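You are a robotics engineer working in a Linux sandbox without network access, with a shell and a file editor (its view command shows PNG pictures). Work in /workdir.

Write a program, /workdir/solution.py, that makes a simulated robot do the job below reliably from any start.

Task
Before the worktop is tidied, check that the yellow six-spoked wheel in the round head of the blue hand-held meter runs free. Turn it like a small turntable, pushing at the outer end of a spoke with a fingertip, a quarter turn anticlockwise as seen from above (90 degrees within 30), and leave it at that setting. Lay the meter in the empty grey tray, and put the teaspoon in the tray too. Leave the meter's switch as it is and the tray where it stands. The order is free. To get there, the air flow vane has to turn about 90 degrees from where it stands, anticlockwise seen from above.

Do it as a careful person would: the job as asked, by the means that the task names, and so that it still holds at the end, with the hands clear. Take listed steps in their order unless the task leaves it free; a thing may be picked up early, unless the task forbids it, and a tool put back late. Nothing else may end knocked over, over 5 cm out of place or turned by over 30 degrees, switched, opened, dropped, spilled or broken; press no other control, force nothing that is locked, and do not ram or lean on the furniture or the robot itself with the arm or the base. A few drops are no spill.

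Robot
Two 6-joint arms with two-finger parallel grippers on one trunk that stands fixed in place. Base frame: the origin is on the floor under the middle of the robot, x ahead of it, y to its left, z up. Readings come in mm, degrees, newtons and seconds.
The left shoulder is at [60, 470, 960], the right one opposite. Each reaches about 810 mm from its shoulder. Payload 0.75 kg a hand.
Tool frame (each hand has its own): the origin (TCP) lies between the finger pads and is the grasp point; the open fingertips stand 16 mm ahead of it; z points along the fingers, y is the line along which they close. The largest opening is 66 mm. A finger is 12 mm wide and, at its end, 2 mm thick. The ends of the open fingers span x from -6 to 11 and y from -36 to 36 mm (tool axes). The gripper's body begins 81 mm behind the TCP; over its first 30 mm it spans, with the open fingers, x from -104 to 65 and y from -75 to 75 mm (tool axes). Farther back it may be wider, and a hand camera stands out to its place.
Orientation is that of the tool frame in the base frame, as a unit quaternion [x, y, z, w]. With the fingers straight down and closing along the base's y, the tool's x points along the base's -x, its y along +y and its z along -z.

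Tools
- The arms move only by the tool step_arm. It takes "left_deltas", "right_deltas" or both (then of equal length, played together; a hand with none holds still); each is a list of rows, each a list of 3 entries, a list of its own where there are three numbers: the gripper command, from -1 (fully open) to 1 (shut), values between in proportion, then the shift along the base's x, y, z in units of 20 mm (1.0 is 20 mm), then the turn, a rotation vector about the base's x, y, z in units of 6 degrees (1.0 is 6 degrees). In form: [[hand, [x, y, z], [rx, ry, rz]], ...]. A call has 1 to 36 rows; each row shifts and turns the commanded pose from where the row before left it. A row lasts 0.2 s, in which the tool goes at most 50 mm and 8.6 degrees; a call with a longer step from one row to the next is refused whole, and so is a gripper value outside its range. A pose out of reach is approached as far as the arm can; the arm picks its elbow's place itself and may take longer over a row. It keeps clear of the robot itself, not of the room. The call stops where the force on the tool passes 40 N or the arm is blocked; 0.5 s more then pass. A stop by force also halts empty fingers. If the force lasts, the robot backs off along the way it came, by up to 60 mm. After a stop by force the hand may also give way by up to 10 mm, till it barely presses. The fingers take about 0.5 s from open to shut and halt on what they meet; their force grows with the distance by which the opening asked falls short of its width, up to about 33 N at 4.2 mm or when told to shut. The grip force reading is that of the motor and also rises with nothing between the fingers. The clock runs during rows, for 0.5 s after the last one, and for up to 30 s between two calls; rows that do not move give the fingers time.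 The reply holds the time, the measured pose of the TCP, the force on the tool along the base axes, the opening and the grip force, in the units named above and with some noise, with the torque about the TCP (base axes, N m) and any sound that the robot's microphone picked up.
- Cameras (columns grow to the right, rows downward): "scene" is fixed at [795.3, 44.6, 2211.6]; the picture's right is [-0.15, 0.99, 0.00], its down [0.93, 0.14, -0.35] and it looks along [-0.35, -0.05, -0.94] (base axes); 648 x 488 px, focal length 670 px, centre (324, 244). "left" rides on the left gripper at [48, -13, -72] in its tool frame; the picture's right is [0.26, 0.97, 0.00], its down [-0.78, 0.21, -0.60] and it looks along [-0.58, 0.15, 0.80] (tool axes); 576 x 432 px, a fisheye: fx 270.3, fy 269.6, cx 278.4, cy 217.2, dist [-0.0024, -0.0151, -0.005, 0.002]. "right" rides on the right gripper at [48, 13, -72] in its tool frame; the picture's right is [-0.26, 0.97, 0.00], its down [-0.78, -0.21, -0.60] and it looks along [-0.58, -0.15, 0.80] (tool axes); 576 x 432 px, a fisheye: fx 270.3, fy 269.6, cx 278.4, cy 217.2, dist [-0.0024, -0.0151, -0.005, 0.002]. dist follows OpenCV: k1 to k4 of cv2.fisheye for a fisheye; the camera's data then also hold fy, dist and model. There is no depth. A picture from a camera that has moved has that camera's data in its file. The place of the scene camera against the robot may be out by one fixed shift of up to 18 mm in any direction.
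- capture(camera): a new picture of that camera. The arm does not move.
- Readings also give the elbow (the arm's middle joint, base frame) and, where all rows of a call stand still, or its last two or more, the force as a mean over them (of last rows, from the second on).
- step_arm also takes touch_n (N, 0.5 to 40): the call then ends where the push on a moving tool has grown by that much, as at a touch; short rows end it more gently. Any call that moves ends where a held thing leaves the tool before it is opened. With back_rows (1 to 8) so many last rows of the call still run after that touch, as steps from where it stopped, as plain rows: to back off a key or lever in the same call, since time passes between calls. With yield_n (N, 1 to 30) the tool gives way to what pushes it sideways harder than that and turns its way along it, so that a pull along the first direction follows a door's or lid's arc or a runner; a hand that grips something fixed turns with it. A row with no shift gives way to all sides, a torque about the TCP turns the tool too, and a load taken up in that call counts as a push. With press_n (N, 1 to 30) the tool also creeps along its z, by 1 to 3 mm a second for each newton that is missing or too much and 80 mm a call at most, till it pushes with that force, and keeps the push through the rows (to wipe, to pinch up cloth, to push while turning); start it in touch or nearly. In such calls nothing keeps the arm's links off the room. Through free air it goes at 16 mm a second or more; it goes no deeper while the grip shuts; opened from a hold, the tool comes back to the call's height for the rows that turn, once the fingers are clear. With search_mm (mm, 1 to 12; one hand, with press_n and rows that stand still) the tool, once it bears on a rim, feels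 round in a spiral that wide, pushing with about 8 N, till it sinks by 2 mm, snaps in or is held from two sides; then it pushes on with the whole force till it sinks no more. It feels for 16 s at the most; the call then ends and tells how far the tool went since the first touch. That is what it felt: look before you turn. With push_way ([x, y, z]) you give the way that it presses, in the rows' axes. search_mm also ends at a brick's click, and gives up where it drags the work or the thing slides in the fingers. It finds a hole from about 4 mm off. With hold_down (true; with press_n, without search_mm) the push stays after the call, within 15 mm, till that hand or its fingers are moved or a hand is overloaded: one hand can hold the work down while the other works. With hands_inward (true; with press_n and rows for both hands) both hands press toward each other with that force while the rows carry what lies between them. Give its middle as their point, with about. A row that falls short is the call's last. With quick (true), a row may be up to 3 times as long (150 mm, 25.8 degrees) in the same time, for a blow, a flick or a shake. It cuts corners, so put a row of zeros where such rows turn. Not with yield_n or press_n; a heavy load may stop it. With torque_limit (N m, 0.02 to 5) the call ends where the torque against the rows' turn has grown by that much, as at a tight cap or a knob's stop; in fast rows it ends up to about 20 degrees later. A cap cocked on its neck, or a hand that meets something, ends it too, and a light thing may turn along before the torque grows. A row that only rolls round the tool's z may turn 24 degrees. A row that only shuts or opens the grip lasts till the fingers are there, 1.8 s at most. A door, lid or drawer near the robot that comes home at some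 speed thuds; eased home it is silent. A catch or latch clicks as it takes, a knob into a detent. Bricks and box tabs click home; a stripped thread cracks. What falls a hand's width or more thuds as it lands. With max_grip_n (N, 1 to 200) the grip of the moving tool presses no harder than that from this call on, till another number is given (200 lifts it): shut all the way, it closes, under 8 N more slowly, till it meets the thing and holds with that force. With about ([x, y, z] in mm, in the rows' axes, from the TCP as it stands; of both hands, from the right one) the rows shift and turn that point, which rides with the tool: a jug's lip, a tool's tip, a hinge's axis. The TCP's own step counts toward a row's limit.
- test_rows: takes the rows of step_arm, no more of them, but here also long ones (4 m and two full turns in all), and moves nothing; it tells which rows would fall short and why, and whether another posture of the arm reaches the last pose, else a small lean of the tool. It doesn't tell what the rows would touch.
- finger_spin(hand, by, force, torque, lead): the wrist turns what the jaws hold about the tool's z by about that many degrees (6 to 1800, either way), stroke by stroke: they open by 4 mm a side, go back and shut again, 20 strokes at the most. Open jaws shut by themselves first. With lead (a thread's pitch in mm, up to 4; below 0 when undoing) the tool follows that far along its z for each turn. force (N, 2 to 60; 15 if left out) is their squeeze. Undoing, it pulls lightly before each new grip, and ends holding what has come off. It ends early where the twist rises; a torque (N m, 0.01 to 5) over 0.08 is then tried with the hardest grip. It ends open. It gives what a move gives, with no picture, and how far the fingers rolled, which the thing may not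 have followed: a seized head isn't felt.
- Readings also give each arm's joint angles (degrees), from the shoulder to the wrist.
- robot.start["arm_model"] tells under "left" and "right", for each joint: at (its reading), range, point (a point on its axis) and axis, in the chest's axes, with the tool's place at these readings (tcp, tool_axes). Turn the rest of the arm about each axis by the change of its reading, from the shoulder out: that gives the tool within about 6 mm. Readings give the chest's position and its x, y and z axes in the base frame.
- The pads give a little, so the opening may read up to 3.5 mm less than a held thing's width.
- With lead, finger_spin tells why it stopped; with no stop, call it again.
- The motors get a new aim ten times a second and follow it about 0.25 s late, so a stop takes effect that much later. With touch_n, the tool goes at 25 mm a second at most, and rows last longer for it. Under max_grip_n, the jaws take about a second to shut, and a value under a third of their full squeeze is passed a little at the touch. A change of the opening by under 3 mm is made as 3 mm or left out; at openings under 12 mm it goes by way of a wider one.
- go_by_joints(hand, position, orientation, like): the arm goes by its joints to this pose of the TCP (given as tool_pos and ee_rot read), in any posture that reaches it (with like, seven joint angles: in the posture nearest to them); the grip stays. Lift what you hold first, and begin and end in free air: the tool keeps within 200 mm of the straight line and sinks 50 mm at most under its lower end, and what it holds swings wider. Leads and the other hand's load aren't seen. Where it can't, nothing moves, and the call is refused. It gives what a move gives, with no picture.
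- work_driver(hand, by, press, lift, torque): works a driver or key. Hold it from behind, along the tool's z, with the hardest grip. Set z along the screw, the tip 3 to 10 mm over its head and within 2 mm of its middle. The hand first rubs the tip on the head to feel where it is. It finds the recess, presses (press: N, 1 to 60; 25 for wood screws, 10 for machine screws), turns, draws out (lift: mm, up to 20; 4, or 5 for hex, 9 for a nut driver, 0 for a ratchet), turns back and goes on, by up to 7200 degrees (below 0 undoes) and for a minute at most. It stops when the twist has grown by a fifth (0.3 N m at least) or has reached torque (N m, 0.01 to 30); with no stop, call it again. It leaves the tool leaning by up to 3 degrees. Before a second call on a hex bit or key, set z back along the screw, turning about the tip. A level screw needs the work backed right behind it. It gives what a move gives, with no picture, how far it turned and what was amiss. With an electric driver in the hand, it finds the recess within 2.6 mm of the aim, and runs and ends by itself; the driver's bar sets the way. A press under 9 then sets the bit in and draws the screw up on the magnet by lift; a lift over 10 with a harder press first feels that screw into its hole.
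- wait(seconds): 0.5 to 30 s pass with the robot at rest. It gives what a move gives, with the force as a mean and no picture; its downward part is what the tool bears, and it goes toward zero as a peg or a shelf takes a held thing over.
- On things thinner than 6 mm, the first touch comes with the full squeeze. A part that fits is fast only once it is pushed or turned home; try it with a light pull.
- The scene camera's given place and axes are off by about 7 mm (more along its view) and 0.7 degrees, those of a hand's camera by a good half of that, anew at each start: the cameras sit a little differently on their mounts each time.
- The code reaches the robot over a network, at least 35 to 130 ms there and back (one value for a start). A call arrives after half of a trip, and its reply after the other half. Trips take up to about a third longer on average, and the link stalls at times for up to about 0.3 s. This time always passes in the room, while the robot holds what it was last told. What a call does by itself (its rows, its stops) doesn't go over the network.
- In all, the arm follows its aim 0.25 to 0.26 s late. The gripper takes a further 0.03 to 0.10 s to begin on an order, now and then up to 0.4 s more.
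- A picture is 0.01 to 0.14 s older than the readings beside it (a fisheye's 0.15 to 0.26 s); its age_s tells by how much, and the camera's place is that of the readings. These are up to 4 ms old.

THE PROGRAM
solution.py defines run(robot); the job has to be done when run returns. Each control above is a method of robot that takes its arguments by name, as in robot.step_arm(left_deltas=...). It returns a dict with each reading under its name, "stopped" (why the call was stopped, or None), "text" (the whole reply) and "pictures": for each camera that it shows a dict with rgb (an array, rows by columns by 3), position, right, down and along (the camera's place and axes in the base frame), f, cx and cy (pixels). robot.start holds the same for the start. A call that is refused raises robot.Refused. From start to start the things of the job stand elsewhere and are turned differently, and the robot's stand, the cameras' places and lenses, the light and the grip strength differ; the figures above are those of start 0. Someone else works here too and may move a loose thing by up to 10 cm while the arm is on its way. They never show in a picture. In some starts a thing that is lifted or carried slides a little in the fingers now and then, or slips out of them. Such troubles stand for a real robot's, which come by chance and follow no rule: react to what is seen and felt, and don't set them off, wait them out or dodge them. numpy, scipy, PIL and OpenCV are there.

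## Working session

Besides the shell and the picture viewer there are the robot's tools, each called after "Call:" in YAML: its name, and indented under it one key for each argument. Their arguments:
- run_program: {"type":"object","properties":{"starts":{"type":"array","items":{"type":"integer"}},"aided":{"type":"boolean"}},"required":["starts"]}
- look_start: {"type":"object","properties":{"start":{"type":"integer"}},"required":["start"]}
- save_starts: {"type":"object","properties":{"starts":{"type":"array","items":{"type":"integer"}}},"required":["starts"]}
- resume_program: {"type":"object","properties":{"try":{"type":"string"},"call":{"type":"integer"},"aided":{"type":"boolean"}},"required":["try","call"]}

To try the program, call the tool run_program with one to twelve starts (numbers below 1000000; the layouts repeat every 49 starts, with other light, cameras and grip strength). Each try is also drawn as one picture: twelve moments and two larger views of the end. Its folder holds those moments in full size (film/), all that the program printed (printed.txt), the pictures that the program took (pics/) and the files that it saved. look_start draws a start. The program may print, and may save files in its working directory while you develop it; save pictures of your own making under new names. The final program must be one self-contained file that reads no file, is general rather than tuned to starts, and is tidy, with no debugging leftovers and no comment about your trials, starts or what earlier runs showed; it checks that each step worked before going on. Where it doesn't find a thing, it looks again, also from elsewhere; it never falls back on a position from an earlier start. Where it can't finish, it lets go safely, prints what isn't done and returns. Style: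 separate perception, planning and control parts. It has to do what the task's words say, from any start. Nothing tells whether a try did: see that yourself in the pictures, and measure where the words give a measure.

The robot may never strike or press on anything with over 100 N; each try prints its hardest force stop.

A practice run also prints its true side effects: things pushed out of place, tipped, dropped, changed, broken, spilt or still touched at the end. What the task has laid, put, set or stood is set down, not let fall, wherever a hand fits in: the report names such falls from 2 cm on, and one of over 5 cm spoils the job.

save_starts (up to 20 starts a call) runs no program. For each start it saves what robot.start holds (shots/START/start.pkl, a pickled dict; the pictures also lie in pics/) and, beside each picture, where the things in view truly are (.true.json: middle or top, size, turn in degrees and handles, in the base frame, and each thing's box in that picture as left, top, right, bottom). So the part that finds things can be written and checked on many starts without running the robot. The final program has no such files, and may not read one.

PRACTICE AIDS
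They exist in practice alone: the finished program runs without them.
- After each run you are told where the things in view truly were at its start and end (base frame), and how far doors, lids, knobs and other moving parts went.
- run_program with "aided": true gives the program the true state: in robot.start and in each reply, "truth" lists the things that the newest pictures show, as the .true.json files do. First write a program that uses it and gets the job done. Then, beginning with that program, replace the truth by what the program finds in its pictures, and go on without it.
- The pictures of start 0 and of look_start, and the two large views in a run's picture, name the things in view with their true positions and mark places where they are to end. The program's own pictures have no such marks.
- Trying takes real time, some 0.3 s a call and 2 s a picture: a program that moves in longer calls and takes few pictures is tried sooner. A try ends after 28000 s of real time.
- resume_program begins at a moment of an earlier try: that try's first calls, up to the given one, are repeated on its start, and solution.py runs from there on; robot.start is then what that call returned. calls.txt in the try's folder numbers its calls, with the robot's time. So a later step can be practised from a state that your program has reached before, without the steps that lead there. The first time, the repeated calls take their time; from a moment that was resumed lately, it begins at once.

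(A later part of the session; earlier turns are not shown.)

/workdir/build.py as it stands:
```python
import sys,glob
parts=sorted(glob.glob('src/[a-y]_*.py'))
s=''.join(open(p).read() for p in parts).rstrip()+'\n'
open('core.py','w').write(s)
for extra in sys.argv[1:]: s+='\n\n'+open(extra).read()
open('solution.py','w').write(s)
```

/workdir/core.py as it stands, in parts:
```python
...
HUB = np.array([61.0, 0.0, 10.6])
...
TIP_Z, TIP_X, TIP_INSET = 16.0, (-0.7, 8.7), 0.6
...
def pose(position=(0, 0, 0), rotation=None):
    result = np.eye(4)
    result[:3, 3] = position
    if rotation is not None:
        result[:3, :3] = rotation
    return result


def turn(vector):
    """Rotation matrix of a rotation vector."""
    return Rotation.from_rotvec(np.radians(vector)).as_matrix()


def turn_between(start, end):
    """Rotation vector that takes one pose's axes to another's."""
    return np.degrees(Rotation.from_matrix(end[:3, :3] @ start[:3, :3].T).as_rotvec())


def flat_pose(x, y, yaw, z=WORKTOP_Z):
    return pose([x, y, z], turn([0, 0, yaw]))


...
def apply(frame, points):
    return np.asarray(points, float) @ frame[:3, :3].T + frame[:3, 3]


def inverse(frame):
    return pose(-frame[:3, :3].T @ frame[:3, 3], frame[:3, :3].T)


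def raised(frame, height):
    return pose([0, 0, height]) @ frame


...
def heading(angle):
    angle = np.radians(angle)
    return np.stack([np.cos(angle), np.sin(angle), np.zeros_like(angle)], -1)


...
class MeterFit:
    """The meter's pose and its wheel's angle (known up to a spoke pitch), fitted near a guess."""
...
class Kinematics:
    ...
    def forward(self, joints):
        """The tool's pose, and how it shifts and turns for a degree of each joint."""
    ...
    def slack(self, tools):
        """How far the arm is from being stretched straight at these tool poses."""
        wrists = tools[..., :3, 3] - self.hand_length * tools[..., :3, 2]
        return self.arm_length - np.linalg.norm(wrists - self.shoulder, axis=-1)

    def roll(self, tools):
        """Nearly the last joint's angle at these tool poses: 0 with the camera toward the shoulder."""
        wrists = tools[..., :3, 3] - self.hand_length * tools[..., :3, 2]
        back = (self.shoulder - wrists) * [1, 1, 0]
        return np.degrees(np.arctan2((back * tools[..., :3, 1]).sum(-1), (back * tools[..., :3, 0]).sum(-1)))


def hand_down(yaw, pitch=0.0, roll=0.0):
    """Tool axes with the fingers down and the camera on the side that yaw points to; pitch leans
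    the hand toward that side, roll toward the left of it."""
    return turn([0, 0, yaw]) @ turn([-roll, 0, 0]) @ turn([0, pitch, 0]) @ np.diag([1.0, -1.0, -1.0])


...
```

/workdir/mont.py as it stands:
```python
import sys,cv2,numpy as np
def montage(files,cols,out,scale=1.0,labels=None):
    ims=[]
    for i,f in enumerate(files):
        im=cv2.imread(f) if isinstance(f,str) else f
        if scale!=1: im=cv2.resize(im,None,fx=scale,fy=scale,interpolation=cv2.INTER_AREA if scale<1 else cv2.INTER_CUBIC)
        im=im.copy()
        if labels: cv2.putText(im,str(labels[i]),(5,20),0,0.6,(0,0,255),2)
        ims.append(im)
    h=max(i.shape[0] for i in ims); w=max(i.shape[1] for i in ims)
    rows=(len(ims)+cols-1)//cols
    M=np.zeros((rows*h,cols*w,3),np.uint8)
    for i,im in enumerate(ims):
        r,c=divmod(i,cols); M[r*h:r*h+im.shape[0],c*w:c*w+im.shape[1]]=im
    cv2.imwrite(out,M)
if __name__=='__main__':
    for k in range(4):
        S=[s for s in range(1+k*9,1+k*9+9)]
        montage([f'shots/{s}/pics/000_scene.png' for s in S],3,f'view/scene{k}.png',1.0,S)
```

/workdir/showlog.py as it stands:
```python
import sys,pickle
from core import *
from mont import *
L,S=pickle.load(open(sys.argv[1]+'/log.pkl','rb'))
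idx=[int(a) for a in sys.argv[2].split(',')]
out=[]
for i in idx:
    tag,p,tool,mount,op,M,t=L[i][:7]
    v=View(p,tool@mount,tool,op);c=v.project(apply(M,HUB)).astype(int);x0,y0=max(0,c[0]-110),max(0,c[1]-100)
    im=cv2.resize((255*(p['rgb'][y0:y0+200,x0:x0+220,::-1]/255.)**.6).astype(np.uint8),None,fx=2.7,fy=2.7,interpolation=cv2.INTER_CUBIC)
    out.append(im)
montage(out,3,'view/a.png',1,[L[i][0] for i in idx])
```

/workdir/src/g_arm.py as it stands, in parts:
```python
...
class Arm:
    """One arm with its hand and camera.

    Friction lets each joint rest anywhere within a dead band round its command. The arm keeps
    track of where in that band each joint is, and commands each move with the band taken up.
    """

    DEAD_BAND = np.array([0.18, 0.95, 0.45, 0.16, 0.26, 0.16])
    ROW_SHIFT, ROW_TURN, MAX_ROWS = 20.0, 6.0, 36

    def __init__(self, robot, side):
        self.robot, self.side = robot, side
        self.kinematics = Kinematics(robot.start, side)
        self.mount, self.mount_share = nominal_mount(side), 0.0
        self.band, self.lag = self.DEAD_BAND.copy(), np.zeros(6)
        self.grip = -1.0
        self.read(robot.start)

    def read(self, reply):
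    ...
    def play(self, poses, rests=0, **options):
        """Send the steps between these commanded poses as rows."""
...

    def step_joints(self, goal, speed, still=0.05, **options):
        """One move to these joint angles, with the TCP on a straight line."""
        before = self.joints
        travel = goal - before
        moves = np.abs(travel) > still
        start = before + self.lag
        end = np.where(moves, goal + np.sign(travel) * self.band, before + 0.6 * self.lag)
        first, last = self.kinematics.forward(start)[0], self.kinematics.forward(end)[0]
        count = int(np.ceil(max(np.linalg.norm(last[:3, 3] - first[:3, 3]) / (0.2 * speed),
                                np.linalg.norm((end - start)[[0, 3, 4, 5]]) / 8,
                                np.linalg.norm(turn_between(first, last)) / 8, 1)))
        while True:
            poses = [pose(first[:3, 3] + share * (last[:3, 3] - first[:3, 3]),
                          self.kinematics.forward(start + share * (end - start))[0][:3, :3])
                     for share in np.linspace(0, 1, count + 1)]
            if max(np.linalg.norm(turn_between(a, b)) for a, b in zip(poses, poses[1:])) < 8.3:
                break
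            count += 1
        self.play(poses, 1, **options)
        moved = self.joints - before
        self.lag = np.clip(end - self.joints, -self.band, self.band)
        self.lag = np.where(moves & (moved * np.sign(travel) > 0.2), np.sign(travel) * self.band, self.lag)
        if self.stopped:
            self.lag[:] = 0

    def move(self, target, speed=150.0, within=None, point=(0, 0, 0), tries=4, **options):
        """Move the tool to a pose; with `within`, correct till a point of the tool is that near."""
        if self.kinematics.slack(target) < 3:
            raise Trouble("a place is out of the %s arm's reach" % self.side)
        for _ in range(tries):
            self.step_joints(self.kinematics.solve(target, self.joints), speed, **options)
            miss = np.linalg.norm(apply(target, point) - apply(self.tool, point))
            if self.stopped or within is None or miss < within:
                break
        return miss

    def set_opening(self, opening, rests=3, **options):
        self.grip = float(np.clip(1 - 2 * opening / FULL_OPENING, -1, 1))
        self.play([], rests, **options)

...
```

View /workdir/view/a.png

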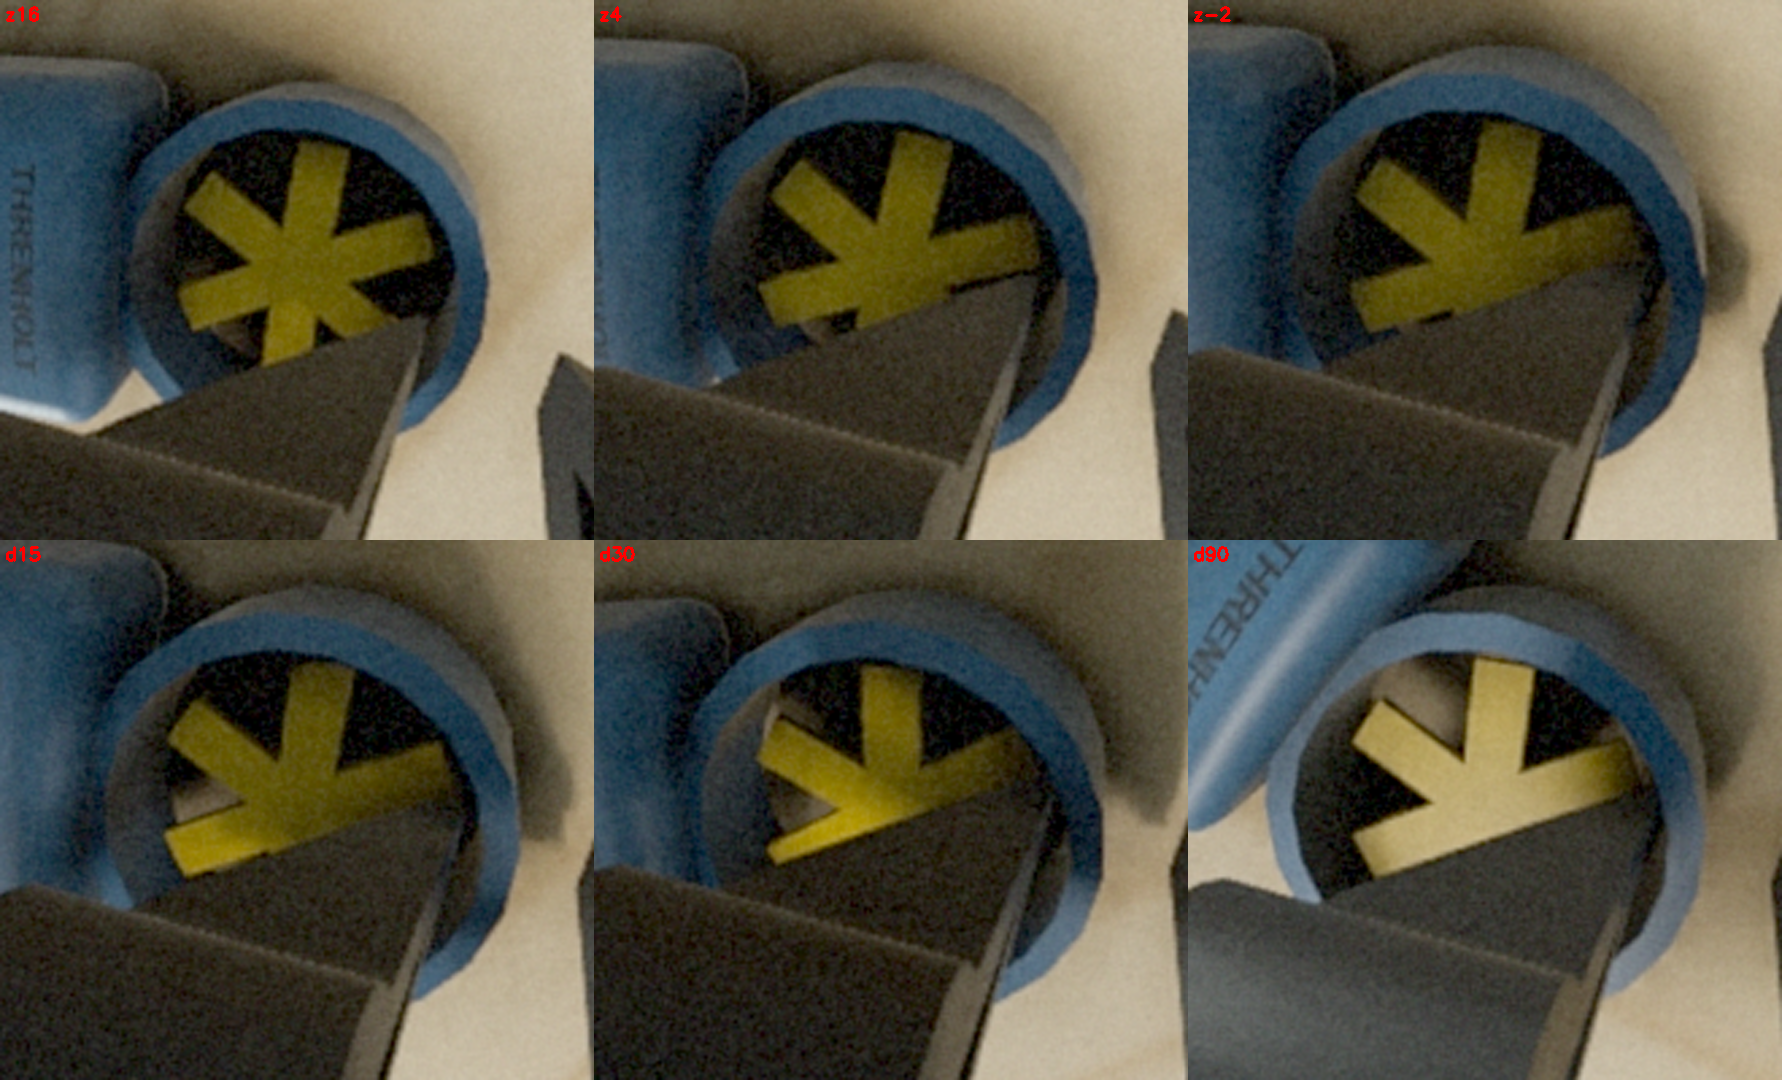

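View /workdir/start0/pics/000_scene.png

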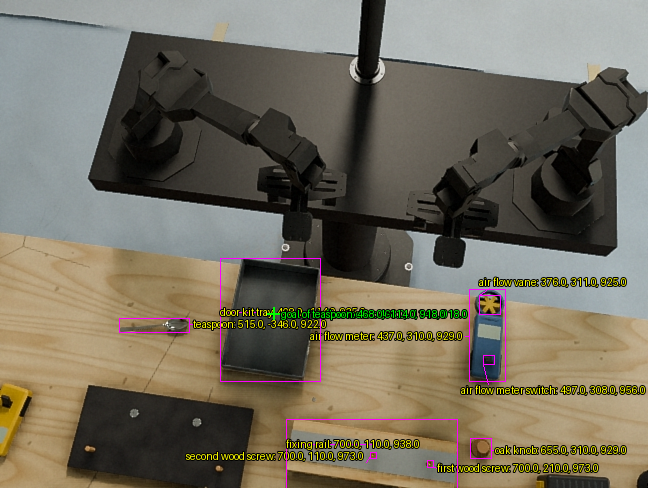

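```bash
cd /workdir && python - <<'E'
import re
s=open('src/g_arm.py').read()
a=s.index('    def step_joints'); b=s.index('    def move(')
s=s[:a]+'''    def step_joints(self, goal, speed, **options):
        """One move to these joint angles, with the TCP on a straight line."""
        before = self.joints
        way = np.where(np.abs(goal - before) > self.STILL, np.sign(goal - before), 0)
        lag = np.where(way != 0, way * self.DEAD_BAND, 0.7 * self.lag)
        start, end = before + lag, np.where(way != 0, goal, before) + lag
        first, last = self.kinematics.forward(start)[0], self.kinematics.forward(end)[0]
        count = int(np.ceil(max(np.linalg.norm(last[:3, 3] - first[:3, 3]) / (0.2 * speed),
                                np.linalg.norm((end - start)[[0, 3, 4, 5]]) / min(8, 0.2 * speed), 1)))
        while True:
            poses = [pose(first[:3, 3] + share * (last[:3, 3] - first[:3, 3]),
                          self.kinematics.forward(start + share * (end - start))[0][:3, :3])
                     for share in np.linspace(0, 1, count + 1)]
            if max(np.linalg.norm(turn_between(a, b)) for a, b in zip(poses, poses[1:])) < 8.3:
                break
            count += 1
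        self.play([self.kinematics.forward(before + self.lag)[0]] + poses, 1, **options)
        under_way = (self.joints - before) * way > 0.2
        self.lag = np.where(under_way, lag, np.clip(end - self.joints, -self.DEAD_BAND, self.DEAD_BAND))
        if self.stopped:
            self.lag[:] = 0

'''+s[b:]
s=s.replace("DEAD_BAND = np.array([0.18, 0.95, 0.45, 0.16, 0.26, 0.16])","DEAD_BAND, STILL = np.array([0.13, 0.92, 0.36, 0.05, 0.13, 0.15]), 0.07")
s=s.replace("self.band, self.lag = self.DEAD_BAND.copy(), np.zeros(6)\n        self.grip = -1.0","self.lag, self.grip = np.zeros(6), -1.0")
open('src/g_arm.py','w').write(s)
E
cat > x3.py <<'E'
import pickle
np.set_printoptions(precision=1,suppress=True,linewidth=160)
def run(robot):
    T={t['name']:t for t in robot.start['truth'] if 'top' not in t}
    m=T['air flow meter'];M=flat_pose(m['centre'][0],m['centre'][1],m['yaw']+90);M0=M.copy()
    pitch,side={437:(25,1),408:(-20,-1),388:(0,1),453:(20,-1)}[int(m['centre'][0])]
    arm=Arm(robot,'left');LOG=[];S=[]
    cap=robot.capture;last={}
    def capture(camera):
        r=cap(camera=camera);last['t']={t['name']:t for t in r['truth'] if 'top' not in t};return r
    robot.capture=capture
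    st={'M':M,'w':None,'gap':40}
    def TIP(): return np.array([8.7 if pitch>0 else -0.7 if pitch<0 else 4,-side*(st['gap']/2-TIP_INSET),TIP_Z])
    def look(tag,shift=3.,tilt=1.,yaw=1.,wheel=True):
        v=arm.look();f=MeterFit(v,st['M'],st['w'] if wheel else None,shift,tilt,yaw)
        if f.wheel_seen: st['M']=f.pose;st['w']=f.wheel
        tip=apply(inverse(f.pose)@arm.tool,TIP())-HUB
        t=last['t'];tv=t.get('air flow vane',{});tm=t.get('air flow meter',{})
        print(tag,'w %.1f'%f.wheel,f.found,'%.2f'%f.share,'tip r %.1f a %.0f z %.1f'%(np.hypot(*tip[:2]),np.degrees(np.arctan2(tip[1],tip[0])),tip[2]),'hubz %.1f'%apply(f.pose,HUB)[2],'TRUE',tv.get('now'),tm.get('centre'),tm.get('yaw'),'F',arm.force)
        LOG.append((tag,v.picture,arm.tool,arm.mount,arm.opening,f.pose,t));pickle.dump((LOG,S),open('log.pkl','wb'))
    def at(phi,z,r=16,tang=0):
        R=hand_down(phi+90*side,pitch);return st['M']@pose(HUB+r*heading(phi)+tang*heading(phi+90)+[0,0,z]-R@TIP(),R)
    phi=min((0,-60),key=lambda p:max(abs(arm.kinematics.roll(at(p+d,0))) for d in range(0,100,10)))
    print('phi',phi,pitch,side,[int(arm.kinematics.roll(at(phi+d,0))) for d in (0,50,100)],arm.kinematics.slack(at(phi,60)))
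    arm.move(st['M']@pose([40,0,100],hand_down(phi+90*side)));look('high',10,4,5)
    arm.set_opening(40);st['gap']=arm.opening
    for z in (30,12):
        arm.move(at(phi,z,0),speed=60,within=1.5,point=TIP(),tries=2);look('hub%d'%z)
    for z in (4,-3,-6):
        arm.move(at(phi,z,0),speed=20,point=TIP());look('hub%d'%z)
    arm.move(at(phi,22,0),speed=40);look('up')
    st['gap']=22;arm.move(at(phi,22,16),speed=40);arm.set_opening(22);st['gap']=arm.opening;print(arm.opening)
    tang=np.sign(pitch)*side*1.5
    for z in (14,6):
        arm.move(at(phi,z,16,tang),speed=40,within=1.5,point=TIP(),tries=2);look('gap%d'%z)
    for z in (0,-4):
        arm.move(at(phi,z,16,tang),speed=20);look('gap%d'%z)
    for d in range(15,100,15):
        arm.move(at(phi+d,-4,16,tang),speed=25);look('d%d'%d,wheel=False)
    for z in (5,22):
        arm.move(at(phi+d,z,16,tang),speed=20);look('up',wheel=False)
    arm.move(at(phi+d,60));arm.set_opening(66)
    yaw=min((0,180),key=lambda y:abs(arm.kinematics.roll(st['M']@pose([-10,0,20],hand_down(y)))))
    G=lambda z:st['M']@pose([-15,0,z],hand_down(yaw))
    arm.move(G(110));look('g100',6,3,6,False)
    arm.move(G(60),within=1.5,tries=2);look('g60')
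    arm.move(G(23),speed=50);look('g23')
    arm.set_opening(0,5);print(arm.opening);look('shut')
    H=inverse(arm.tool)@st['M'];g=arm.tool.copy()
    arm.move(raised(g,70),speed=80);st['M']=arm.tool@H;look('lift');print((inverse(H)@inverse(arm.tool)@st['M'])[:3,3],turn_between(H,inverse(arm.tool)@st['M']))
    s=-1 if arm.joints[5]>0 else 1
    g2=g@pose((0,0,0),turn([0,0,80*s]))
    arm.move(raised(g2,70));st['M']=arm.tool@H;look('turned');print(arm.joints)
    arm.move(raised(g,70));st['M']=arm.tool@H;look('back')
    arm.move(raised(g,10),speed=60)
    arm.move(raised(g,-15),speed=25,touch_n=5);print('touch',arm.stopped,arm.tool[:3,3]-g[:3,3],arm.force)
    arm.set_opening(66);arm.move(raised(g,70));st['M']=g@H;look('end')
E
python build.py x3.py && python -c "import solution"
```

```text
(no output)
```

Call:
run_program:
  starts: [0,2,5]
  aided: true

```text
start 0: the program ran to its end; ended at 76 s after 67 calls; force stops 0; side effects: none; picture: runs/008_start0/film.png
truly, at the start (base frame, mm): air flow vane middle [376.0, 311.0, 925.0], turned to -0.0 degrees (shut 0.0, open 360.0); air flow meter middle [437.0, 310.0, 929.0], turned 89.0 degrees; door kit tray top [468.0, -114.0, 918.0], turned 180.0 degrees; teaspoon middle [515.0, -346.0, 922.0], turned 102.0 degrees; door kit tray middle [468.0, -114.0, 935.0], turned 180.0 degrees; air flow meter switch middle [497.0, 308.0, 956.0], turned to -0.0 degrees (shut 0.0, open 50.0); oak knob middle [655.0, 310.0, 929.0], turned -90.0 degrees; first wood screw middle [700.0, 210.0, 973.0], slid to -0.0 (shut 0.0, open 20.0); second wood screw middle [700.0, 110.0, 973.0], slid to -0.0 (shut 0.0, open 20.0); fixing rail middle [700.0, 110.0, 938.0], turned -90.0 degrees
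truly, at the end (base frame, mm): air flow vane middle [380.0, 308.0, 925.0], turned to 82.5 degrees (shut 0.0, open 360.0); air flow meter middle [442.0, 309.0, 929.0], turned 90.0 degrees; door kit tray top [468.0, -114.0, 918.0], turned 180.0 degrees; teaspoon middle [515.0, -346.0, 922.0], turned 102.0 degrees; air flow meter switch middle [502.0, 309.0, 956.0], turned to -0.0 degrees (shut 0.0, open 50.0); oak knob middle [655.0, 310.0, 929.0], turned -90.0 degrees; door kit tray middle [468.0, -114.0, 935.0], turned 180.0 degrees; first wood screw middle [700.0, 210.0, 973.0], slid to -0.0 (shut 0.0, open 20.0); driver battery release key middle [711.0, 414.0, 951.0], turned to -0.0 degrees (shut 0.0, open 14.0); battery pack middle [708.0, 471.0, 951.0], turned -85.0 degrees; second wood screw middle [700.0, 110.0, 973.0], slid to -0.0 (shut 0.0, open 20.0); fixing rail middle [700.0, 110.0, 938.0], turned -90.0 degrees; third wood screw middle [700.0, 10.0, 953.0], slid to 20.5 (shut 0.0, open 20.0); cross screwdriver middle [800.0, 90.0, 929.0], turned -87.0 degrees; cabinet leg middle [680.0, 630.0, 955.0], turned -90.0 degrees; cordless driver trigger middle [824.0, 449.0, 951.0], slid to -0.0 (shut 0.0, open 7.0)
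truly, parts that move: air flow vane turns from 0 (shut) to 360 (open) degrees: -0 at the start, -12.3 to 89.9 on the way, 82.5 at the end; air flow meter switch turns from 0 (shut) to 50 (open) degrees: -0 at the start, -0 to -0 on the way, -0 at the end; first wood screw slides from 0 (shut) to 20 (open) mm: -0 at the start, -0 to -0 on the way, -0 at the end; second wood screw slides from 0 (shut) to 20 (open) mm: -0 at the start, -0 to -0 on the way, -0 at the end; driver battery release key turns from 0 (shut) to 14 (open) degrees: -0 at the start, -0 to -0 on the way, -0 at the end; third wood screw slides from 0 (shut) to 20 (open) mm: 20.5 at the start, 20.5 to 20.5 on the way, 20.5 at the end; cordless driver trigger slides from 0 (shut) to 7 (open) mm: -0 at the start, -0 to -0 on the way, -0 at the end
0 F [ 0.7 -1.6 -7.4]
gap0 w 30.1 [ 0 33 23  8] 0.97 tip r 16.1 a -56 z -0.6 hubz 926.1 TRUE -1.0 [440.0, 308.0, 929.0] 90.0 F [ 1.3 -0.1  6.1]
gap-4 w 20.1 [ 0 33 23 10] 1.00 tip r 15.3 a -64 z -1.6 hubz 925.8 TRUE -12.3 [440.0, 308.0, 929.0] 90.0 F [ 7.  -6.2 12.6]
d15 w 40.2 [ 0 26 20  8] 0.92 tip r 16.1 a -42 z -1.6 hubz 925.5 TRUE 9.1 [440.0, 308.0, 929.0] 90.0 F [-7.3  9.8  4.1]
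d30 w 54.8 [ 0 25 22  5] 0.96 tip r 15.9 a -28 z -1.8 hubz 925.3 TRUE 23.5 [440.0, 308.0, 929.0] 90.0 F [-8.6  9.7  9.3]
d45 w 10.4 [ 0 25 22  1] 0.91 tip r 15.8 a -12 z -1.9 hubz 925.3 TRUE 38.7 [441.0, 308.0, 929.0] 91.0 F [-11.2  10.8  10.7]
d60 w 24.0 [ 6 24 19  0] 0.84 tip r 16.0 a 1 z -1.8 hubz 924.8 TRUE 53.9 [441.0, 308.0, 929.0] 91.0 F [-12.7  11.   14.9]
d75 w 42.3 [ 7 23 20  0] 0.86 tip r 16.2 a 19 z -2.0 hubz 924.7 TRUE 72.8 [441.0, 308.0, 929.0] 91.0 F [-14.6  11.4  17.3]
d90 w -0.7 [11 19 15  2] 0.78 tip r 16.6 a 37 z -2.0 hubz 924.5 TRUE 89.9 [441.0, 308.0, 929.0] 91.0 F [-13.4  10.9  19.1]
up w -0.5 [11 17 15  2] 0.78 tip r 16.7 a 37 z -2.1 hubz 924.8 TRUE 89.8 [441.0, 308.0, 929.0] 91.0 F [-10.6   8.5   8.3]
up w 52.5 [13 52 23  3] 0.80 tip r 18.7 a 32 z 8.2 hubz 925.2 TRUE 82.5 [441.0, 308.0, 929.0] 91.0 F [-1.   0.7 -7.8]
g100 w 52.7 [40 55 26 13] 0.97 tip r 62.8 a 173 z 92.7 hubz 925.1 TRUE 82.5 [441.0, 308.0, 929.0] 91.0 F [-13.3   4.1  -5. ]
g60 w 52.6 [40 31 19  7] 0.98 tip r 68.2 a 171 z 30.2 hubz 925.6 TRUE 82.5 [441.0, 308.0, 929.0] 91.0 F [ 7.7 -4.1 -4.6]
g23 w 52.5 [40 24 18  6] 0.99 tip r 67.9 a 171 z -0.3 hubz 925.5 TRUE 82.5 [441.0, 308.0, 929.0] 91.0 F [ 2.9 -0.1  6.5]
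54.3
shut w 52.5 [40 24 18  6] 0.98 tip r 67.9 a 171 z -0.7 hubz 925.5 TRUE 82.5 [441.0, 309.0, 929.0] 91.0 F [3.6 0.7 8.1]
lift w 52.4 [40 17  8  6] 0.80 tip r 68.1 a 171 z -0.9 hubz 992.0 TRUE 82.5 [444.0, 308.0, 995.0] 91.0 F [  0.3   0.1 -11. ]
[0.2 0.1 0.1] [ 0.3  0.3 -0.1]
turned w 52.5 [40 11 10  5] 0.74 tip r 68.1 a 171 z -0.8 hubz 997.6 TRUE 82.5 [450.0, 297.0, 1001.0] 171.0 F [ 4.3 -0.2 -2.8]
[ 22.4  13.7  81.   -0.4  86.4 105.1]
back w 52.2 [40 15  7  6] 0.76 tip r 68.1 a 171 z -0.9 hubz 1001.7 TRUE 82.5 [441.0, 308.0, 1003.0] 90.0 F [-10.3   2.4  -9. ]
touch stopped in row 5 (left hand): the force on the tool changed by as much as was asked; the commanded pose now lies on the row's line, as far along as the tool got [ 0.3 -0.2  0.1] [-4.1  1.3 -1.1]
end w 52.6 [40 41 24 10] 0.99 tip r 69.0 a 171 z 65.1 hubz 925.7 TRUE 82.5 [442.0, 309.0, 929.0] 90.0 F [ 2.2 -2.1 -6.8]

start 2: the program ran to its end; ended at 73 s after 65 calls; force stops 0; side effects: none; picture: runs/008_start2/film.png
truly, at the start (base frame, mm): air flow vane middle [351.0, 248.0, 925.0], turned to -0.0 degrees (shut 0.0, open 360.0); air flow meter middle [408.0, 270.0, 929.0], turned 110.0 degrees; door kit tray top [397.0, 4.0, 918.0], turned 81.0 degrees; teaspoon middle [346.0, -301.0, 922.0], turned 31.0 degrees; door kit tray middle [397.0, 4.0, 935.0], turned 81.0 degrees; air flow meter switch middle [464.0, 290.0, 956.0], turned to -0.0 degrees (shut 0.0, open 50.0); first wood screw middle [600.0, 210.0, 973.0], slid to -0.0 (shut 0.0, open 20.0); oak knob middle [555.0, 310.0, 929.0], turned -90.0 degrees; second wood screw middle [600.0, 110.0, 973.0], slid to -0.0 (shut 0.0, open 20.0); third wood screw middle [600.0, 10.0, 953.0], slid to 20.5 (shut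 0.0, open 20.0); first panel cam middle [585.0, -220.0, 933.0], turned to 0.0 degrees (shut 0.0, open 180.0); fixing rail middle [600.0, 110.0, 938.0], turned -90.0 degrees; driver battery release key middle [611.0, 413.0, 951.0], turned to -0.0 degrees (shut 0.0, open 14.0); first standing dowel middle [660.0, -160.0, 946.0], slid to 0.0 (shut 0.0, open 11.0); drawer side panel middle [620.0, -280.0, 924.0], turned -90.0 degrees; second panel cam middle [585.0, -340.0, 933.0], turned to 0.0 degrees (shut 0.0, open 180.0)
truly, at the end (base frame, mm): air flow vane middle [349.0, 257.0, 925.0], turned to 104.2 degrees (shut 0.0, open 360.0); air flow meter middle [408.0, 275.0, 929.0], turned 107.0 degrees; door kit tray top [397.0, 4.0, 918.0], turned 81.0 degrees; teaspoon middle [346.0, -301.0, 922.0], turned 31.0 degrees; air flow meter switch middle [466.0, 292.0, 956.0], turned to -0.0 degrees (shut 0.0, open 50.0); oak knob middle [555.0, 310.0, 929.0], turned -90.0 degrees; first wood screw middle [600.0, 210.0, 973.0], slid to -0.0 (shut 0.0, open 20.0); door kit tray middle [397.0, 4.0, 935.0], turned 81.0 degrees; driver battery release key middle [611.0, 413.0, 951.0], turned to -0.0 degrees (shut 0.0, open 14.0); second wood screw middle [600.0, 110.0, 973.0], slid to -0.0 (shut 0.0, open 20.0); fixing rail middle [600.0, 110.0, 938.0], turned -90.0 degrees; battery pack middle [608.0, 471.0, 951.0], turned -85.0 degrees; cross screwdriver middle [700.0, 90.0, 929.0], turned -87.0 degrees; third wood screw middle [600.0, 10.0, 953.0], slid to 20.5 (shut 0.0, open 20.0); cordless driver trigger middle [724.0, 449.0, 951.0], slid to -0.0 (shut 0.0, open 7.0); driver chuck middle [778.0, 376.0, 951.0], turned to -0.0 degrees (shut 0.0, open 360.0)
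truly, parts that move: air flow vane turns from 0 (shut) to 360 (open) degrees: -0 at the start, -1.6 to 104.2 on the way, 104.2 at the end; air flow meter switch turns from 0 (shut) to 50 (open) degrees: -0 at the start, -0 to -0 on the way, -0 at the end; first wood screw slides from 0 (shut) to 20 (open) mm: -0 at the start, -0 to -0 on the way, -0 at the end; second wood screw slides from 0 (shut) to 20 (open) mm: -0 at the start, -0 to -0 on the way, -0 at the end; third wood screw slides from 0 (shut) to 20 (open) mm: 20.5 at the start, 20.5 to 20.5 on the way, 20.5 at the end; first panel cam turns from 0 (shut) to 180 (open) degrees: 0 at the start, 0 to 0 on the way, 0 at the end; driver battery release key turns from 0 (shut) to 14 (open) degrees: -0 at the start, -0 to -0 on the way, -0 at the end; first standing dowel slides from 0 (shut) to 11 (open) mm: 0 at the start, 0 to 0 on the way, 0 at the end
28.9 [22 29 29 13] 0.87 tip r 17.2 a 1 z -0.0 hubz 924.7 TRUE -1.5 [408.0, 270.0, 929.0] 110.0 F [ 3.6 -3.1  7.9]
gap-4 w 31.2 [22 31 26 13] 0.87 tip r 17.2 a 4 z -0.5 hubz 924.6 TRUE 1.1 [408.0, 270.0, 929.0] 110.0 F [-13.1   9.7   6.9]
d15 w 48.7 [11 35 29 14] 0.92 tip r 17.3 a 22 z -0.7 hubz 925.7 TRUE 18.7 [409.0, 270.0, 929.0] 110.0 F [-14.3   9.6  12.5]
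d30 w 3.2 [ 0 32 32 17] 0.92 tip r 17.3 a 37 z -0.7 hubz 926.9 TRUE 33.3 [409.0, 270.0, 929.0] 110.0 F [-13.8   6.4  17.6]
d45 w 17.6 [ 0 38 31 19] 0.98 tip r 17.2 a 51 z -0.6 hubz 927.7 TRUE 47.9 [409.0, 270.0, 929.0] 110.0 F [-8.8  3.1 22.5]
d60 w 30.4 [ 0 37 31 21] 0.97 tip r 16.9 a 65 z -0.9 hubz 928.9 TRUE 61.0 [409.0, 270.0, 929.0] 110.0 F [ 2.7 -5.1 34.7]
d75 w 44.9 [ 9 36 32 20] 0.97 tip r 16.7 a 80 z -1.0 hubz 930.1 TRUE 74.8 [409.0, 270.0, 929.0] 110.0 F [ 13.1 -11.5  28.2]
d90 w -1.5 [19 37 30 18] 0.96 tip r 16.7 a 94 z -1.0 hubz 930.3 TRUE 88.4 [409.0, 270.0, 929.0] 110.0 F [14.3 -9.9 33.6]
up w -1.3 [19 37 31 18] 0.97 tip r 16.7 a 94 z -0.7 hubz 930.3 TRUE 88.6 [409.0, 270.0, 929.0] 110.0 F [-1.3 -2.4 13.7]
up w 10.9 [23 41 31 16] 0.94 tip r 14.9 a 99 z 5.7 hubz 930.3 TRUE 102.5 [408.0, 276.0, 929.0] 107.0 F [-11.5   6.1  -6. ]
g100 w 14.3 [40 39 23  9] 0.99 tip r 81.2 a -170 z 80.9 hubz 930.8 TRUE 104.2 [408.0, 276.0, 929.0] 107.0 F [ 0.4 -0.3 -5.5]
g60 w 14.5 [40 39 22 10] 0.98 tip r 74.2 a -173 z 33.0 hubz 930.3 TRUE 104.2 [408.0, 276.0, 929.0] 107.0 F [-11.6   5.9  -3.5]
g23 w 14.3 [33 33 19  7] 0.91 tip r 74.5 a -173 z -3.3 hubz 930.2 TRUE 104.2 [408.0, 276.0, 929.0] 107.0 F [ 3.4 -3.4  7. ]
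54.3
shut w 14.3 [33 32 21  7] 0.93 tip r 74.6 a -172 z -3.9 hubz 930.4 TRUE 104.2 [409.0, 275.0, 929.0] 107.0 F [ 9.3 -4.3 13.4]
lift w 14.1 [32 25 11  7] 0.75 tip r 74.8 a -172 z -3.9 hubz 997.4 TRUE 104.2 [410.0, 275.0, 995.0] 108.0 F [ -0.9   0.1 -11.7]
[0.2 0.4 0.3] [0.8 0.2 0.2]
turned w 14.7 [40 16 12  7] 0.75 tip r 74.7 a -172 z -3.9 hubz 1002.1 TRUE 104.2 [422.0, 268.0, 1004.0] -172.0 F [-3.3  3.3 -8.7]
[ 26.6  10.6  85.4   2.5  86.  125.9]
back w 14.0 [32 23 10  7] 0.72 tip r 74.8 a -172 z -4.0 hubz 1009.2 TRUE 104.2 [411.0, 274.0, 1005.0] 108.0 F [-1.8 -0.4 -3.5]
touch stopped in row 4 (left hand): the force on the tool changed by as much as was asked; the commanded pose now lies on the row's line, as far along as the tool got [-0.4 -0.6  0. ] [ 4.7 -3.2  0.2]
end w 14.2 [40 45 25 11] 0.98 tip r 76.1 a -172 z 64.2 hubz 930.5 TRUE 104.2 [408.0, 275.0, 929.0] 107.0 F [ -0.8   1.8 -10.2]

start 5: the program ran to its end; ended at 78 s after 66 calls; force stops 1, the hardest at 40 N; side effects: none; picture: runs/008_start5/film.png
truly, at the start (base frame, mm): air flow vane middle [366.0, 236.0, 925.0], turned to -0.0 degrees (shut 0.0, open 360.0); air flow meter middle [388.0, 179.0, 929.0], turned 21.0 degrees; door kit tray top [390.0, -51.0, 918.0], turned 93.0 degrees; teaspoon middle [465.0, -245.0, 922.0], turned 15.0 degrees; air flow meter switch middle [410.0, 123.0, 956.0], turned to -0.0 degrees (shut 0.0, open 50.0); door kit tray middle [390.0, -51.0, 935.0], turned 93.0 degrees; second wood screw middle [650.0, 110.0, 973.0], slid to -0.0 (shut 0.0, open 20.0); first panel cam middle [635.0, -220.0, 933.0], turned to 0.0 degrees (shut 0.0, open 180.0); third wood screw middle [650.0, 10.0, 953.0], slid to 20.5 (shut 0.0, open 20.0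); first wood screw middle [650.0, 210.0, 973.0], slid to -0.0 (shut 0.0, open 20.0); fixing rail middle [650.0, 110.0, 938.0], turned -90.0 degrees; oak knob middle [605.0, 310.0, 929.0], turned -90.0 degrees
truly, at the end (base frame, mm): air flow vane middle [366.0, 235.0, 925.0], turned to 123.3 degrees (shut 0.0, open 360.0); air flow meter middle [388.0, 178.0, 929.0], turned 22.0 degrees; door kit tray top [390.0, -51.0, 918.0], turned 93.0 degrees; teaspoon middle [465.0, -245.0, 922.0], turned 15.0 degrees; air flow meter switch middle [410.0, 122.0, 956.0], turned to -0.0 degrees (shut 0.0, open 50.0); door kit tray middle [390.0, -51.0, 935.0], turned 93.0 degrees; first wood screw middle [650.0, 210.0, 973.0], slid to -0.0 (shut 0.0, open 20.0); second wood screw middle [650.0, 110.0, 973.0], slid to -0.0 (shut 0.0, open 20.0); oak knob middle [605.0, 310.0, 929.0], turned -90.0 degrees; fixing rail middle [650.0, 110.0, 938.0], turned -90.0 degrees; third wood screw middle [650.0, 10.0, 953.0], slid to 20.5 (shut 0.0, open 20.0); cross screwdriver middle [750.0, 90.0, 929.0], turned -87.0 degrees; driver battery release key middle [661.0, 413.0, 951.0], turned to -0.0 degrees (shut 0.0, open 14.0); battery pack middle [658.0, 471.0, 951.0], turned -85.0 degrees; first panel cam middle [635.0, -220.0, 933.0], turned to 0.0 degrees (shut 0.0, open 180.0)
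truly, parts that move: air flow vane turns from 0 (shut) to 360 (open) degrees: -0 at the start, -0 to 123.3 on the way, 123.3 at the end; air flow meter switch turns from 0 (shut) to 50 (open) degrees: -0 at the start, -0 to -0 on the way, -0 at the end; second wood screw slides from 0 (shut) to 20 (open) mm: -0 at the start, -0 to -0 on the way, -0 at the end; first panel cam turns from 0 (shut) to 180 (open) degrees: 0 at the start, 0 to 0 on the way, 0 at the end; third wood screw slides from 0 (shut) to 20 (open) mm: 20.5 at the start, 20.5 to 20.5 on the way, 20.5 at the end; first wood screw slides from 0 (shut) to 20 (open) mm: -0 at the start, -0 to -0 on the way, -0 at the end; driver battery release key turns from 0 (shut) to 14 (open) degrees: -0 at the start, -0 to -0 on the way, -0 at the end; cordless driver trigger slides from 0 (shut) to 7 (open) mm: -0 at the start, -0 to -0 on the way, -0 at the end
0] 21.0 F [ 9.9 -8.3  2.3]
gap0 w 32.2 [ 0 42 29 17] 0.86 tip r 17.2 a -59 z 2.2 hubz 923.8 TRUE 3.1 [389.0, 177.0, 929.0] 21.0 F [ 3.1 -2.  11. ]
gap-4 w 30.2 [ 0 40 29 17] 0.86 tip r 17.0 a -62 z 2.0 hubz 923.7 TRUE 0.9 [389.0, 177.0, 929.0] 21.0 F [ 5.5 -1.6 21.1]
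d15 w 45.2 [ 0 41 32 15] 0.87 tip r 16.5 a -49 z 2.0 hubz 923.5 TRUE 16.3 [389.0, 177.0, 929.0] 21.0 F [ 7.5 -1.3 11.5]
d30 w 2.7 [ 9 47 35 14] 0.91 tip r 13.8 a -40 z 1.9 hubz 923.6 TRUE 32.8 [389.0, 177.0, 929.0] 21.0 F [11.5 -6.3 19.4]
d45 w 17.2 [19 51 33 12] 0.93 tip r 13.9 a -26 z 1.8 hubz 923.3 TRUE 47.2 [389.0, 177.0, 929.0] 21.0 F [11.2 -6.  25.6]
d60 w 32.4 [28 53 30 10] 0.92 tip r 14.2 a -11 z 1.7 hubz 923.4 TRUE 62.3 [389.0, 177.0, 929.0] 21.0 F [14.8 -9.5 32.6]
d75 w 45.9 [33 54 31 10] 0.93 tip r 14.1 a 3 z 1.9 hubz 923.5 TRUE 75.7 [389.0, 177.0, 929.0] 21.0 F [-1.6  1.6  0. ]
d90 w 3.2 [24 55 26 11] 0.91 tip r 13.9 a 20 z 1.8 hubz 923.9 TRUE 93.1 [389.0, 177.0, 929.0] 21.0 F [ 6.7 -1.7 19.6]
up w 9.1 [24 49 27 10] 0.88 tip r 15.1 a 26 z 2.0 hubz 923.9 TRUE 99.0 [387.0, 177.0, 929.0] 22.0 F [-7.2  6.5  1.7]
up w 32.8 [37 50 29 12] 0.92 tip r 17.3 a 39 z 15.3 hubz 923.8 TRUE 123.3 [387.0, 177.0, 929.0] 22.0 F [ 1.3  1.2 -8.3]
g100 w 33.3 [40 57 27 14] 0.99 tip r 78.6 a 165 z 72.4 hubz 929.5 TRUE 123.3 [387.0, 177.0, 929.0] 22.0 F [-12.9  12.9  -7.2]
g60 w 33.2 [40 43 24 10] 0.99 tip r 71.0 a 173 z 33.7 hubz 928.7 TRUE 123.3 [387.0, 177.0, 929.0] 22.0 F [ 15.3 -14.7   2.1]
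g23 w 33.2 [40 37 20  9] 0.97 tip r 69.2 a 172 z -1.5 hubz 928.9 TRUE 123.3 [387.0, 177.0, 929.0] 22.0 F [ 2.  -2.3  6.2]
54.5
shut w 33.1 [40 38 21  9] 0.97 tip r 69.2 a 171 z -2.0 hubz 929.0 TRUE 123.3 [388.0, 177.0, 929.0] 22.0 F [-0.4  1.4  6.5]
lift w 33.9 [40 23 10  9] 0.75 tip r 69.3 a 171 z -2.0 hubz 994.5 TRUE 123.3 [390.0, 175.0, 994.0] 21.0 F [  1.2   0.6 -10.2]
[ 0.1 -0.   0. ] [ 0.   0.1 -0.1]
turned w 33.7 [40 15  0  8] 0.57 tip r 69.2 a 171 z -1.9 hubz 997.1 TRUE 123.3 [398.0, 173.0, 1000.0] -59.0 F [-2.   2.2 -9.2]
[  42.    19.2   73.4   -0.4   89.8 -109.8]
back w 33.2 [40 23 10  8] 0.74 tip r 69.4 a 171 z -2.1 hubz 1008.1 TRUE 123.3 [388.0, 178.0, 1006.0] 21.0 F [-6.7  7.  -8. ]
touch stopped in row 5 (left hand): the force on the tool changed by as much as was asked; the commanded pose now lies on the row's line, as far along as the tool got [ 0.4  0.4 -0.3] [-2.3  3.6 -1.5]
end w 33.2 [40 46 24 11] 0.98 tip r 73.9 a 172 z 62.1 hubz 929.1 TRUE 123.3 [388.0, 178.0, 929.0] 22.0 F [ 2.3  0.1 -8.6]
```

```bash
cd /workdir && for s in 0 2 5; do head -13 runs/008_start$s/printed.txt | cut -c1-170; done; python showlog.py runs/008_start0 4,9,10,13,16,18
```

```text
phi -60 25 1 [67, 118, 163] 245.348303206749
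high w 30.2 [38 74 42 25] 0.95 tip r 28.2 a 136 z 81.6 hubz 925.3 TRUE -0.0 [437.0, 310.0, 929.0] 89.0 F [ 3.4 -2.5  6.7]
hub30 w 30.0 [ 3 70 40 16] 0.94 tip r 1.0 a 77 z 29.6 hubz 925.9 TRUE -0.0 [437.0, 310.0, 929.0] 89.0 F [11.5 -8.   0.8]
hub12 w 30.1 [ 0 60 39 15] 0.97 tip r 0.6 a 179 z 13.3 hubz 926.2 TRUE -0.0 [437.0, 310.0, 929.0] 89.0 F [ 10.4 -10.4   1.1]
hub4 w 30.1 [ 0 49 37 14] 0.95 tip r 0.2 a -97 z 2.2 hubz 926.0 TRUE -0.0 [437.0, 310.0, 929.0] 89.0 F [ 1.5 -0.5  7. ]
hub-3 w 30.3 [ 0 47 36 15] 0.98 tip r 0.3 a -21 z 1.2 hubz 925.9 TRUE -0.3 [438.0, 309.0, 929.0] 89.0 F [-1.6  0.1 12.5]
hub-6 w 30.3 [ 0 46 36 14] 0.97 tip r 0.3 a 28 z 1.1 hubz 925.7 TRUE -0.9 [440.0, 309.0, 929.0] 90.0 F [-5.3  0.8 20.2]
up w 30.3 [ 0 58 40 15] 0.99 tip r 2.4 a -9 z 12.6 hubz 926.1 TRUE -1.0 [440.0, 308.0, 929.0] 90.0 F [ 0.2 -0.8 -9.4]
22.0
gap14 w 30.3 [ 0 65 33 14] 0.96 tip r 15.9 a -54 z 15.7 hubz 926.3 TRUE -1.0 [440.0, 308.0, 929.0] 90.0 F [ 8.2 -7.6 -0.7]
gap6 w 30.2 [ 0 57 31 11] 0.99 tip r 14.7 a -57 z 8.3 hubz 926.4 TRUE -1.0 [440.0, 308.0, 929.0] 90.0 F [ 0.7 -1.6 -7.4]
gap0 w 30.1 [ 0 33 23  8] 0.97 tip r 16.1 a -56 z -0.6 hubz 926.1 TRUE -1.0 [440.0, 308.0, 929.0] 90.0 F [ 1.3 -0.1  6.1]
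gap-4 w 20.1 [ 0 33 23 10] 1.00 tip r 15.3 a -64 z -1.6 hubz 925.8 TRUE -12.3 [440.0, 308.0, 929.0] 90.0 F [ 7.  -6.2 12.6]
phi 0 -20 -1 [-24, 19, 61] 133.6622983206388
high w 29.9 [40 78 44 22] 0.98 tip r 41.0 a 180 z 71.8 hubz 926.8 TRUE -0.0 [408.0, 270.0, 929.0] 110.0 F [ 2.4 -3.   8.1]
hub30 w 30.1 [28 63 39 24] 0.99 tip r 4.6 a 61 z 31.6 hubz 924.9 TRUE -0.0 [408.0, 270.0, 929.0] 110.0 F [-11.7   9.5  -3.2]
hub12 w 29.9 [24 59 35 22] 0.98 tip r 1.4 a 3 z 11.1 hubz 924.9 TRUE -0.0 [408.0, 270.0, 929.0] 110.0 F [ 4.3 -5.   6.4]
hub4 w 30.0 [22 56 32 23] 0.94 tip r 0.5 a -132 z 4.4 hubz 925.1 TRUE -0.0 [408.0, 270.0, 929.0] 110.0 F [ 3.  -2.9  7.3]
hub-3 w 30.3 [22 58 32 22] 0.95 tip r 0.7 a -164 z 1.9 hubz 925.0 TRUE 0.3 [408.0, 270.0, 929.0] 110.0 F [ 7.6 -6.8 20.1]
hub-6 w 29.7 [22 54 33 21] 0.93 tip r 0.7 a -165 z 1.8 hubz 924.9 TRUE -0.3 [408.0, 270.0, 929.0] 110.0 F [ 4.4 -7.1 29.1]
up w 28.4 [25 57 33 24] 0.94 tip r 1.2 a 44 z 14.3 hubz 925.1 TRUE -1.6 [408.0, 270.0, 929.0] 110.0 F [-7.9  6.6 -6.7]
22.0
gap14 w 28.6 [25 40 28 16] 0.91 tip r 16.1 a 8 z 14.5 hubz 924.4 TRUE -1.6 [408.0, 270.0, 929.0] 110.0 F [ 13.8 -13.    2.7]
gap6 w 28.6 [24 35 28 13] 0.88 tip r 16.6 a 6 z 6.5 hubz 924.4 TRUE -1.6 [408.0, 270.0, 929.0] 110.0 F [ 2.3 -2.7  5.7]
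gap0 w 28.9 [22 29 29 13] 0.87 tip r 17.2 a 1 z -0.0 hubz 924.7 TRUE -1.5 [408.0, 270.0, 929.0] 110.0 F [ 3.6 -3.1  7.9]
gap-4 w 31.2 [22 31 26 13] 0.87 tip r 17.2 a 4 z -0.5 hubz 924.6 TRUE 1.1 [408.0, 270.0, 929.0] 110.0 F [-13.1   9.7   6.9]
phi -60 0 1 [-6, 44, 98] 145.65548208075268
high w 30.3 [40 78 47 21] 0.99 tip r 40.3 a 140 z 80.6 hubz 925.7 TRUE -0.0 [388.0, 179.0, 929.0] 21.0 F [ 3.5 -4.9  5.8]
hub30 w 29.9 [ 0 67 38 21] 0.97 tip r 4.9 a -73 z 31.6 hubz 923.8 TRUE -0.0 [388.0, 179.0, 929.0] 21.0 F [13.7 -9.   2. ]
hub12 w 29.8 [ 0 58 34 20] 0.91 tip r 1.2 a 4 z 10.4 hubz 924.2 TRUE -0.0 [388.0, 179.0, 929.0] 21.0 F [-12.1   7.8  -2.8]
hub4 w 29.8 [ 0 47 33 20] 0.88 tip r 1.8 a -10 z 4.8 hubz 924.5 TRUE -0.0 [388.0, 179.0, 929.0] 21.0 F [1.2 0.1 5.9]
hub-3 w 30.0 [ 0 45 32 20] 0.87 tip r 1.5 a -15 z 1.9 hubz 924.3 TRUE 0.4 [389.0, 178.0, 929.0] 21.0 F [ 4.  -2.8 17.6]
hub-6 w 29.3 [ 0 45 32 20] 0.86 tip r 1.4 a -7 z 2.0 hubz 924.2 TRUE 0.0 [389.0, 177.0, 929.0] 21.0 F [-0.9  4.5 28. ]
up w 32.9 [ 0 62 35 21] 0.91 tip r 3.0 a 139 z 15.8 hubz 924.8 TRUE 3.6 [389.0, 177.0, 929.0] 21.0 F [-8.4  7.  -5.1]
22.0
gap14 w 32.8 [ 0 60 32 19] 0.92 tip r 15.8 a -70 z 14.3 hubz 924.2 TRUE 3.6 [389.0, 177.0, 929.0] 21.0 F [ 1.4  0.1 -7.8]
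gap6 w 32.6 [ 0 42 30 17] 0.84 tip r 16.1 a -58 z 5.4 hubz 923.7 TRUE 3.6 [389.0, 177.0, 929.0] 21.0 F [ 9.9 -8.3  2.3]
gap0 w 32.2 [ 0 42 29 17] 0.86 tip r 17.2 a -59 z 2.2 hubz 923.8 TRUE 3.1 [389.0, 177.0, 929.0] 21.0 F [ 3.1 -2.  11. ]
gap-4 w 30.2 [ 0 40 29 17] 0.86 tip r 17.0 a -62 z 2.0 hubz 923.7 TRUE 0.9 [389.0, 177.0, 929.0] 21.0 F [ 5.5 -1.6 21.1]
```

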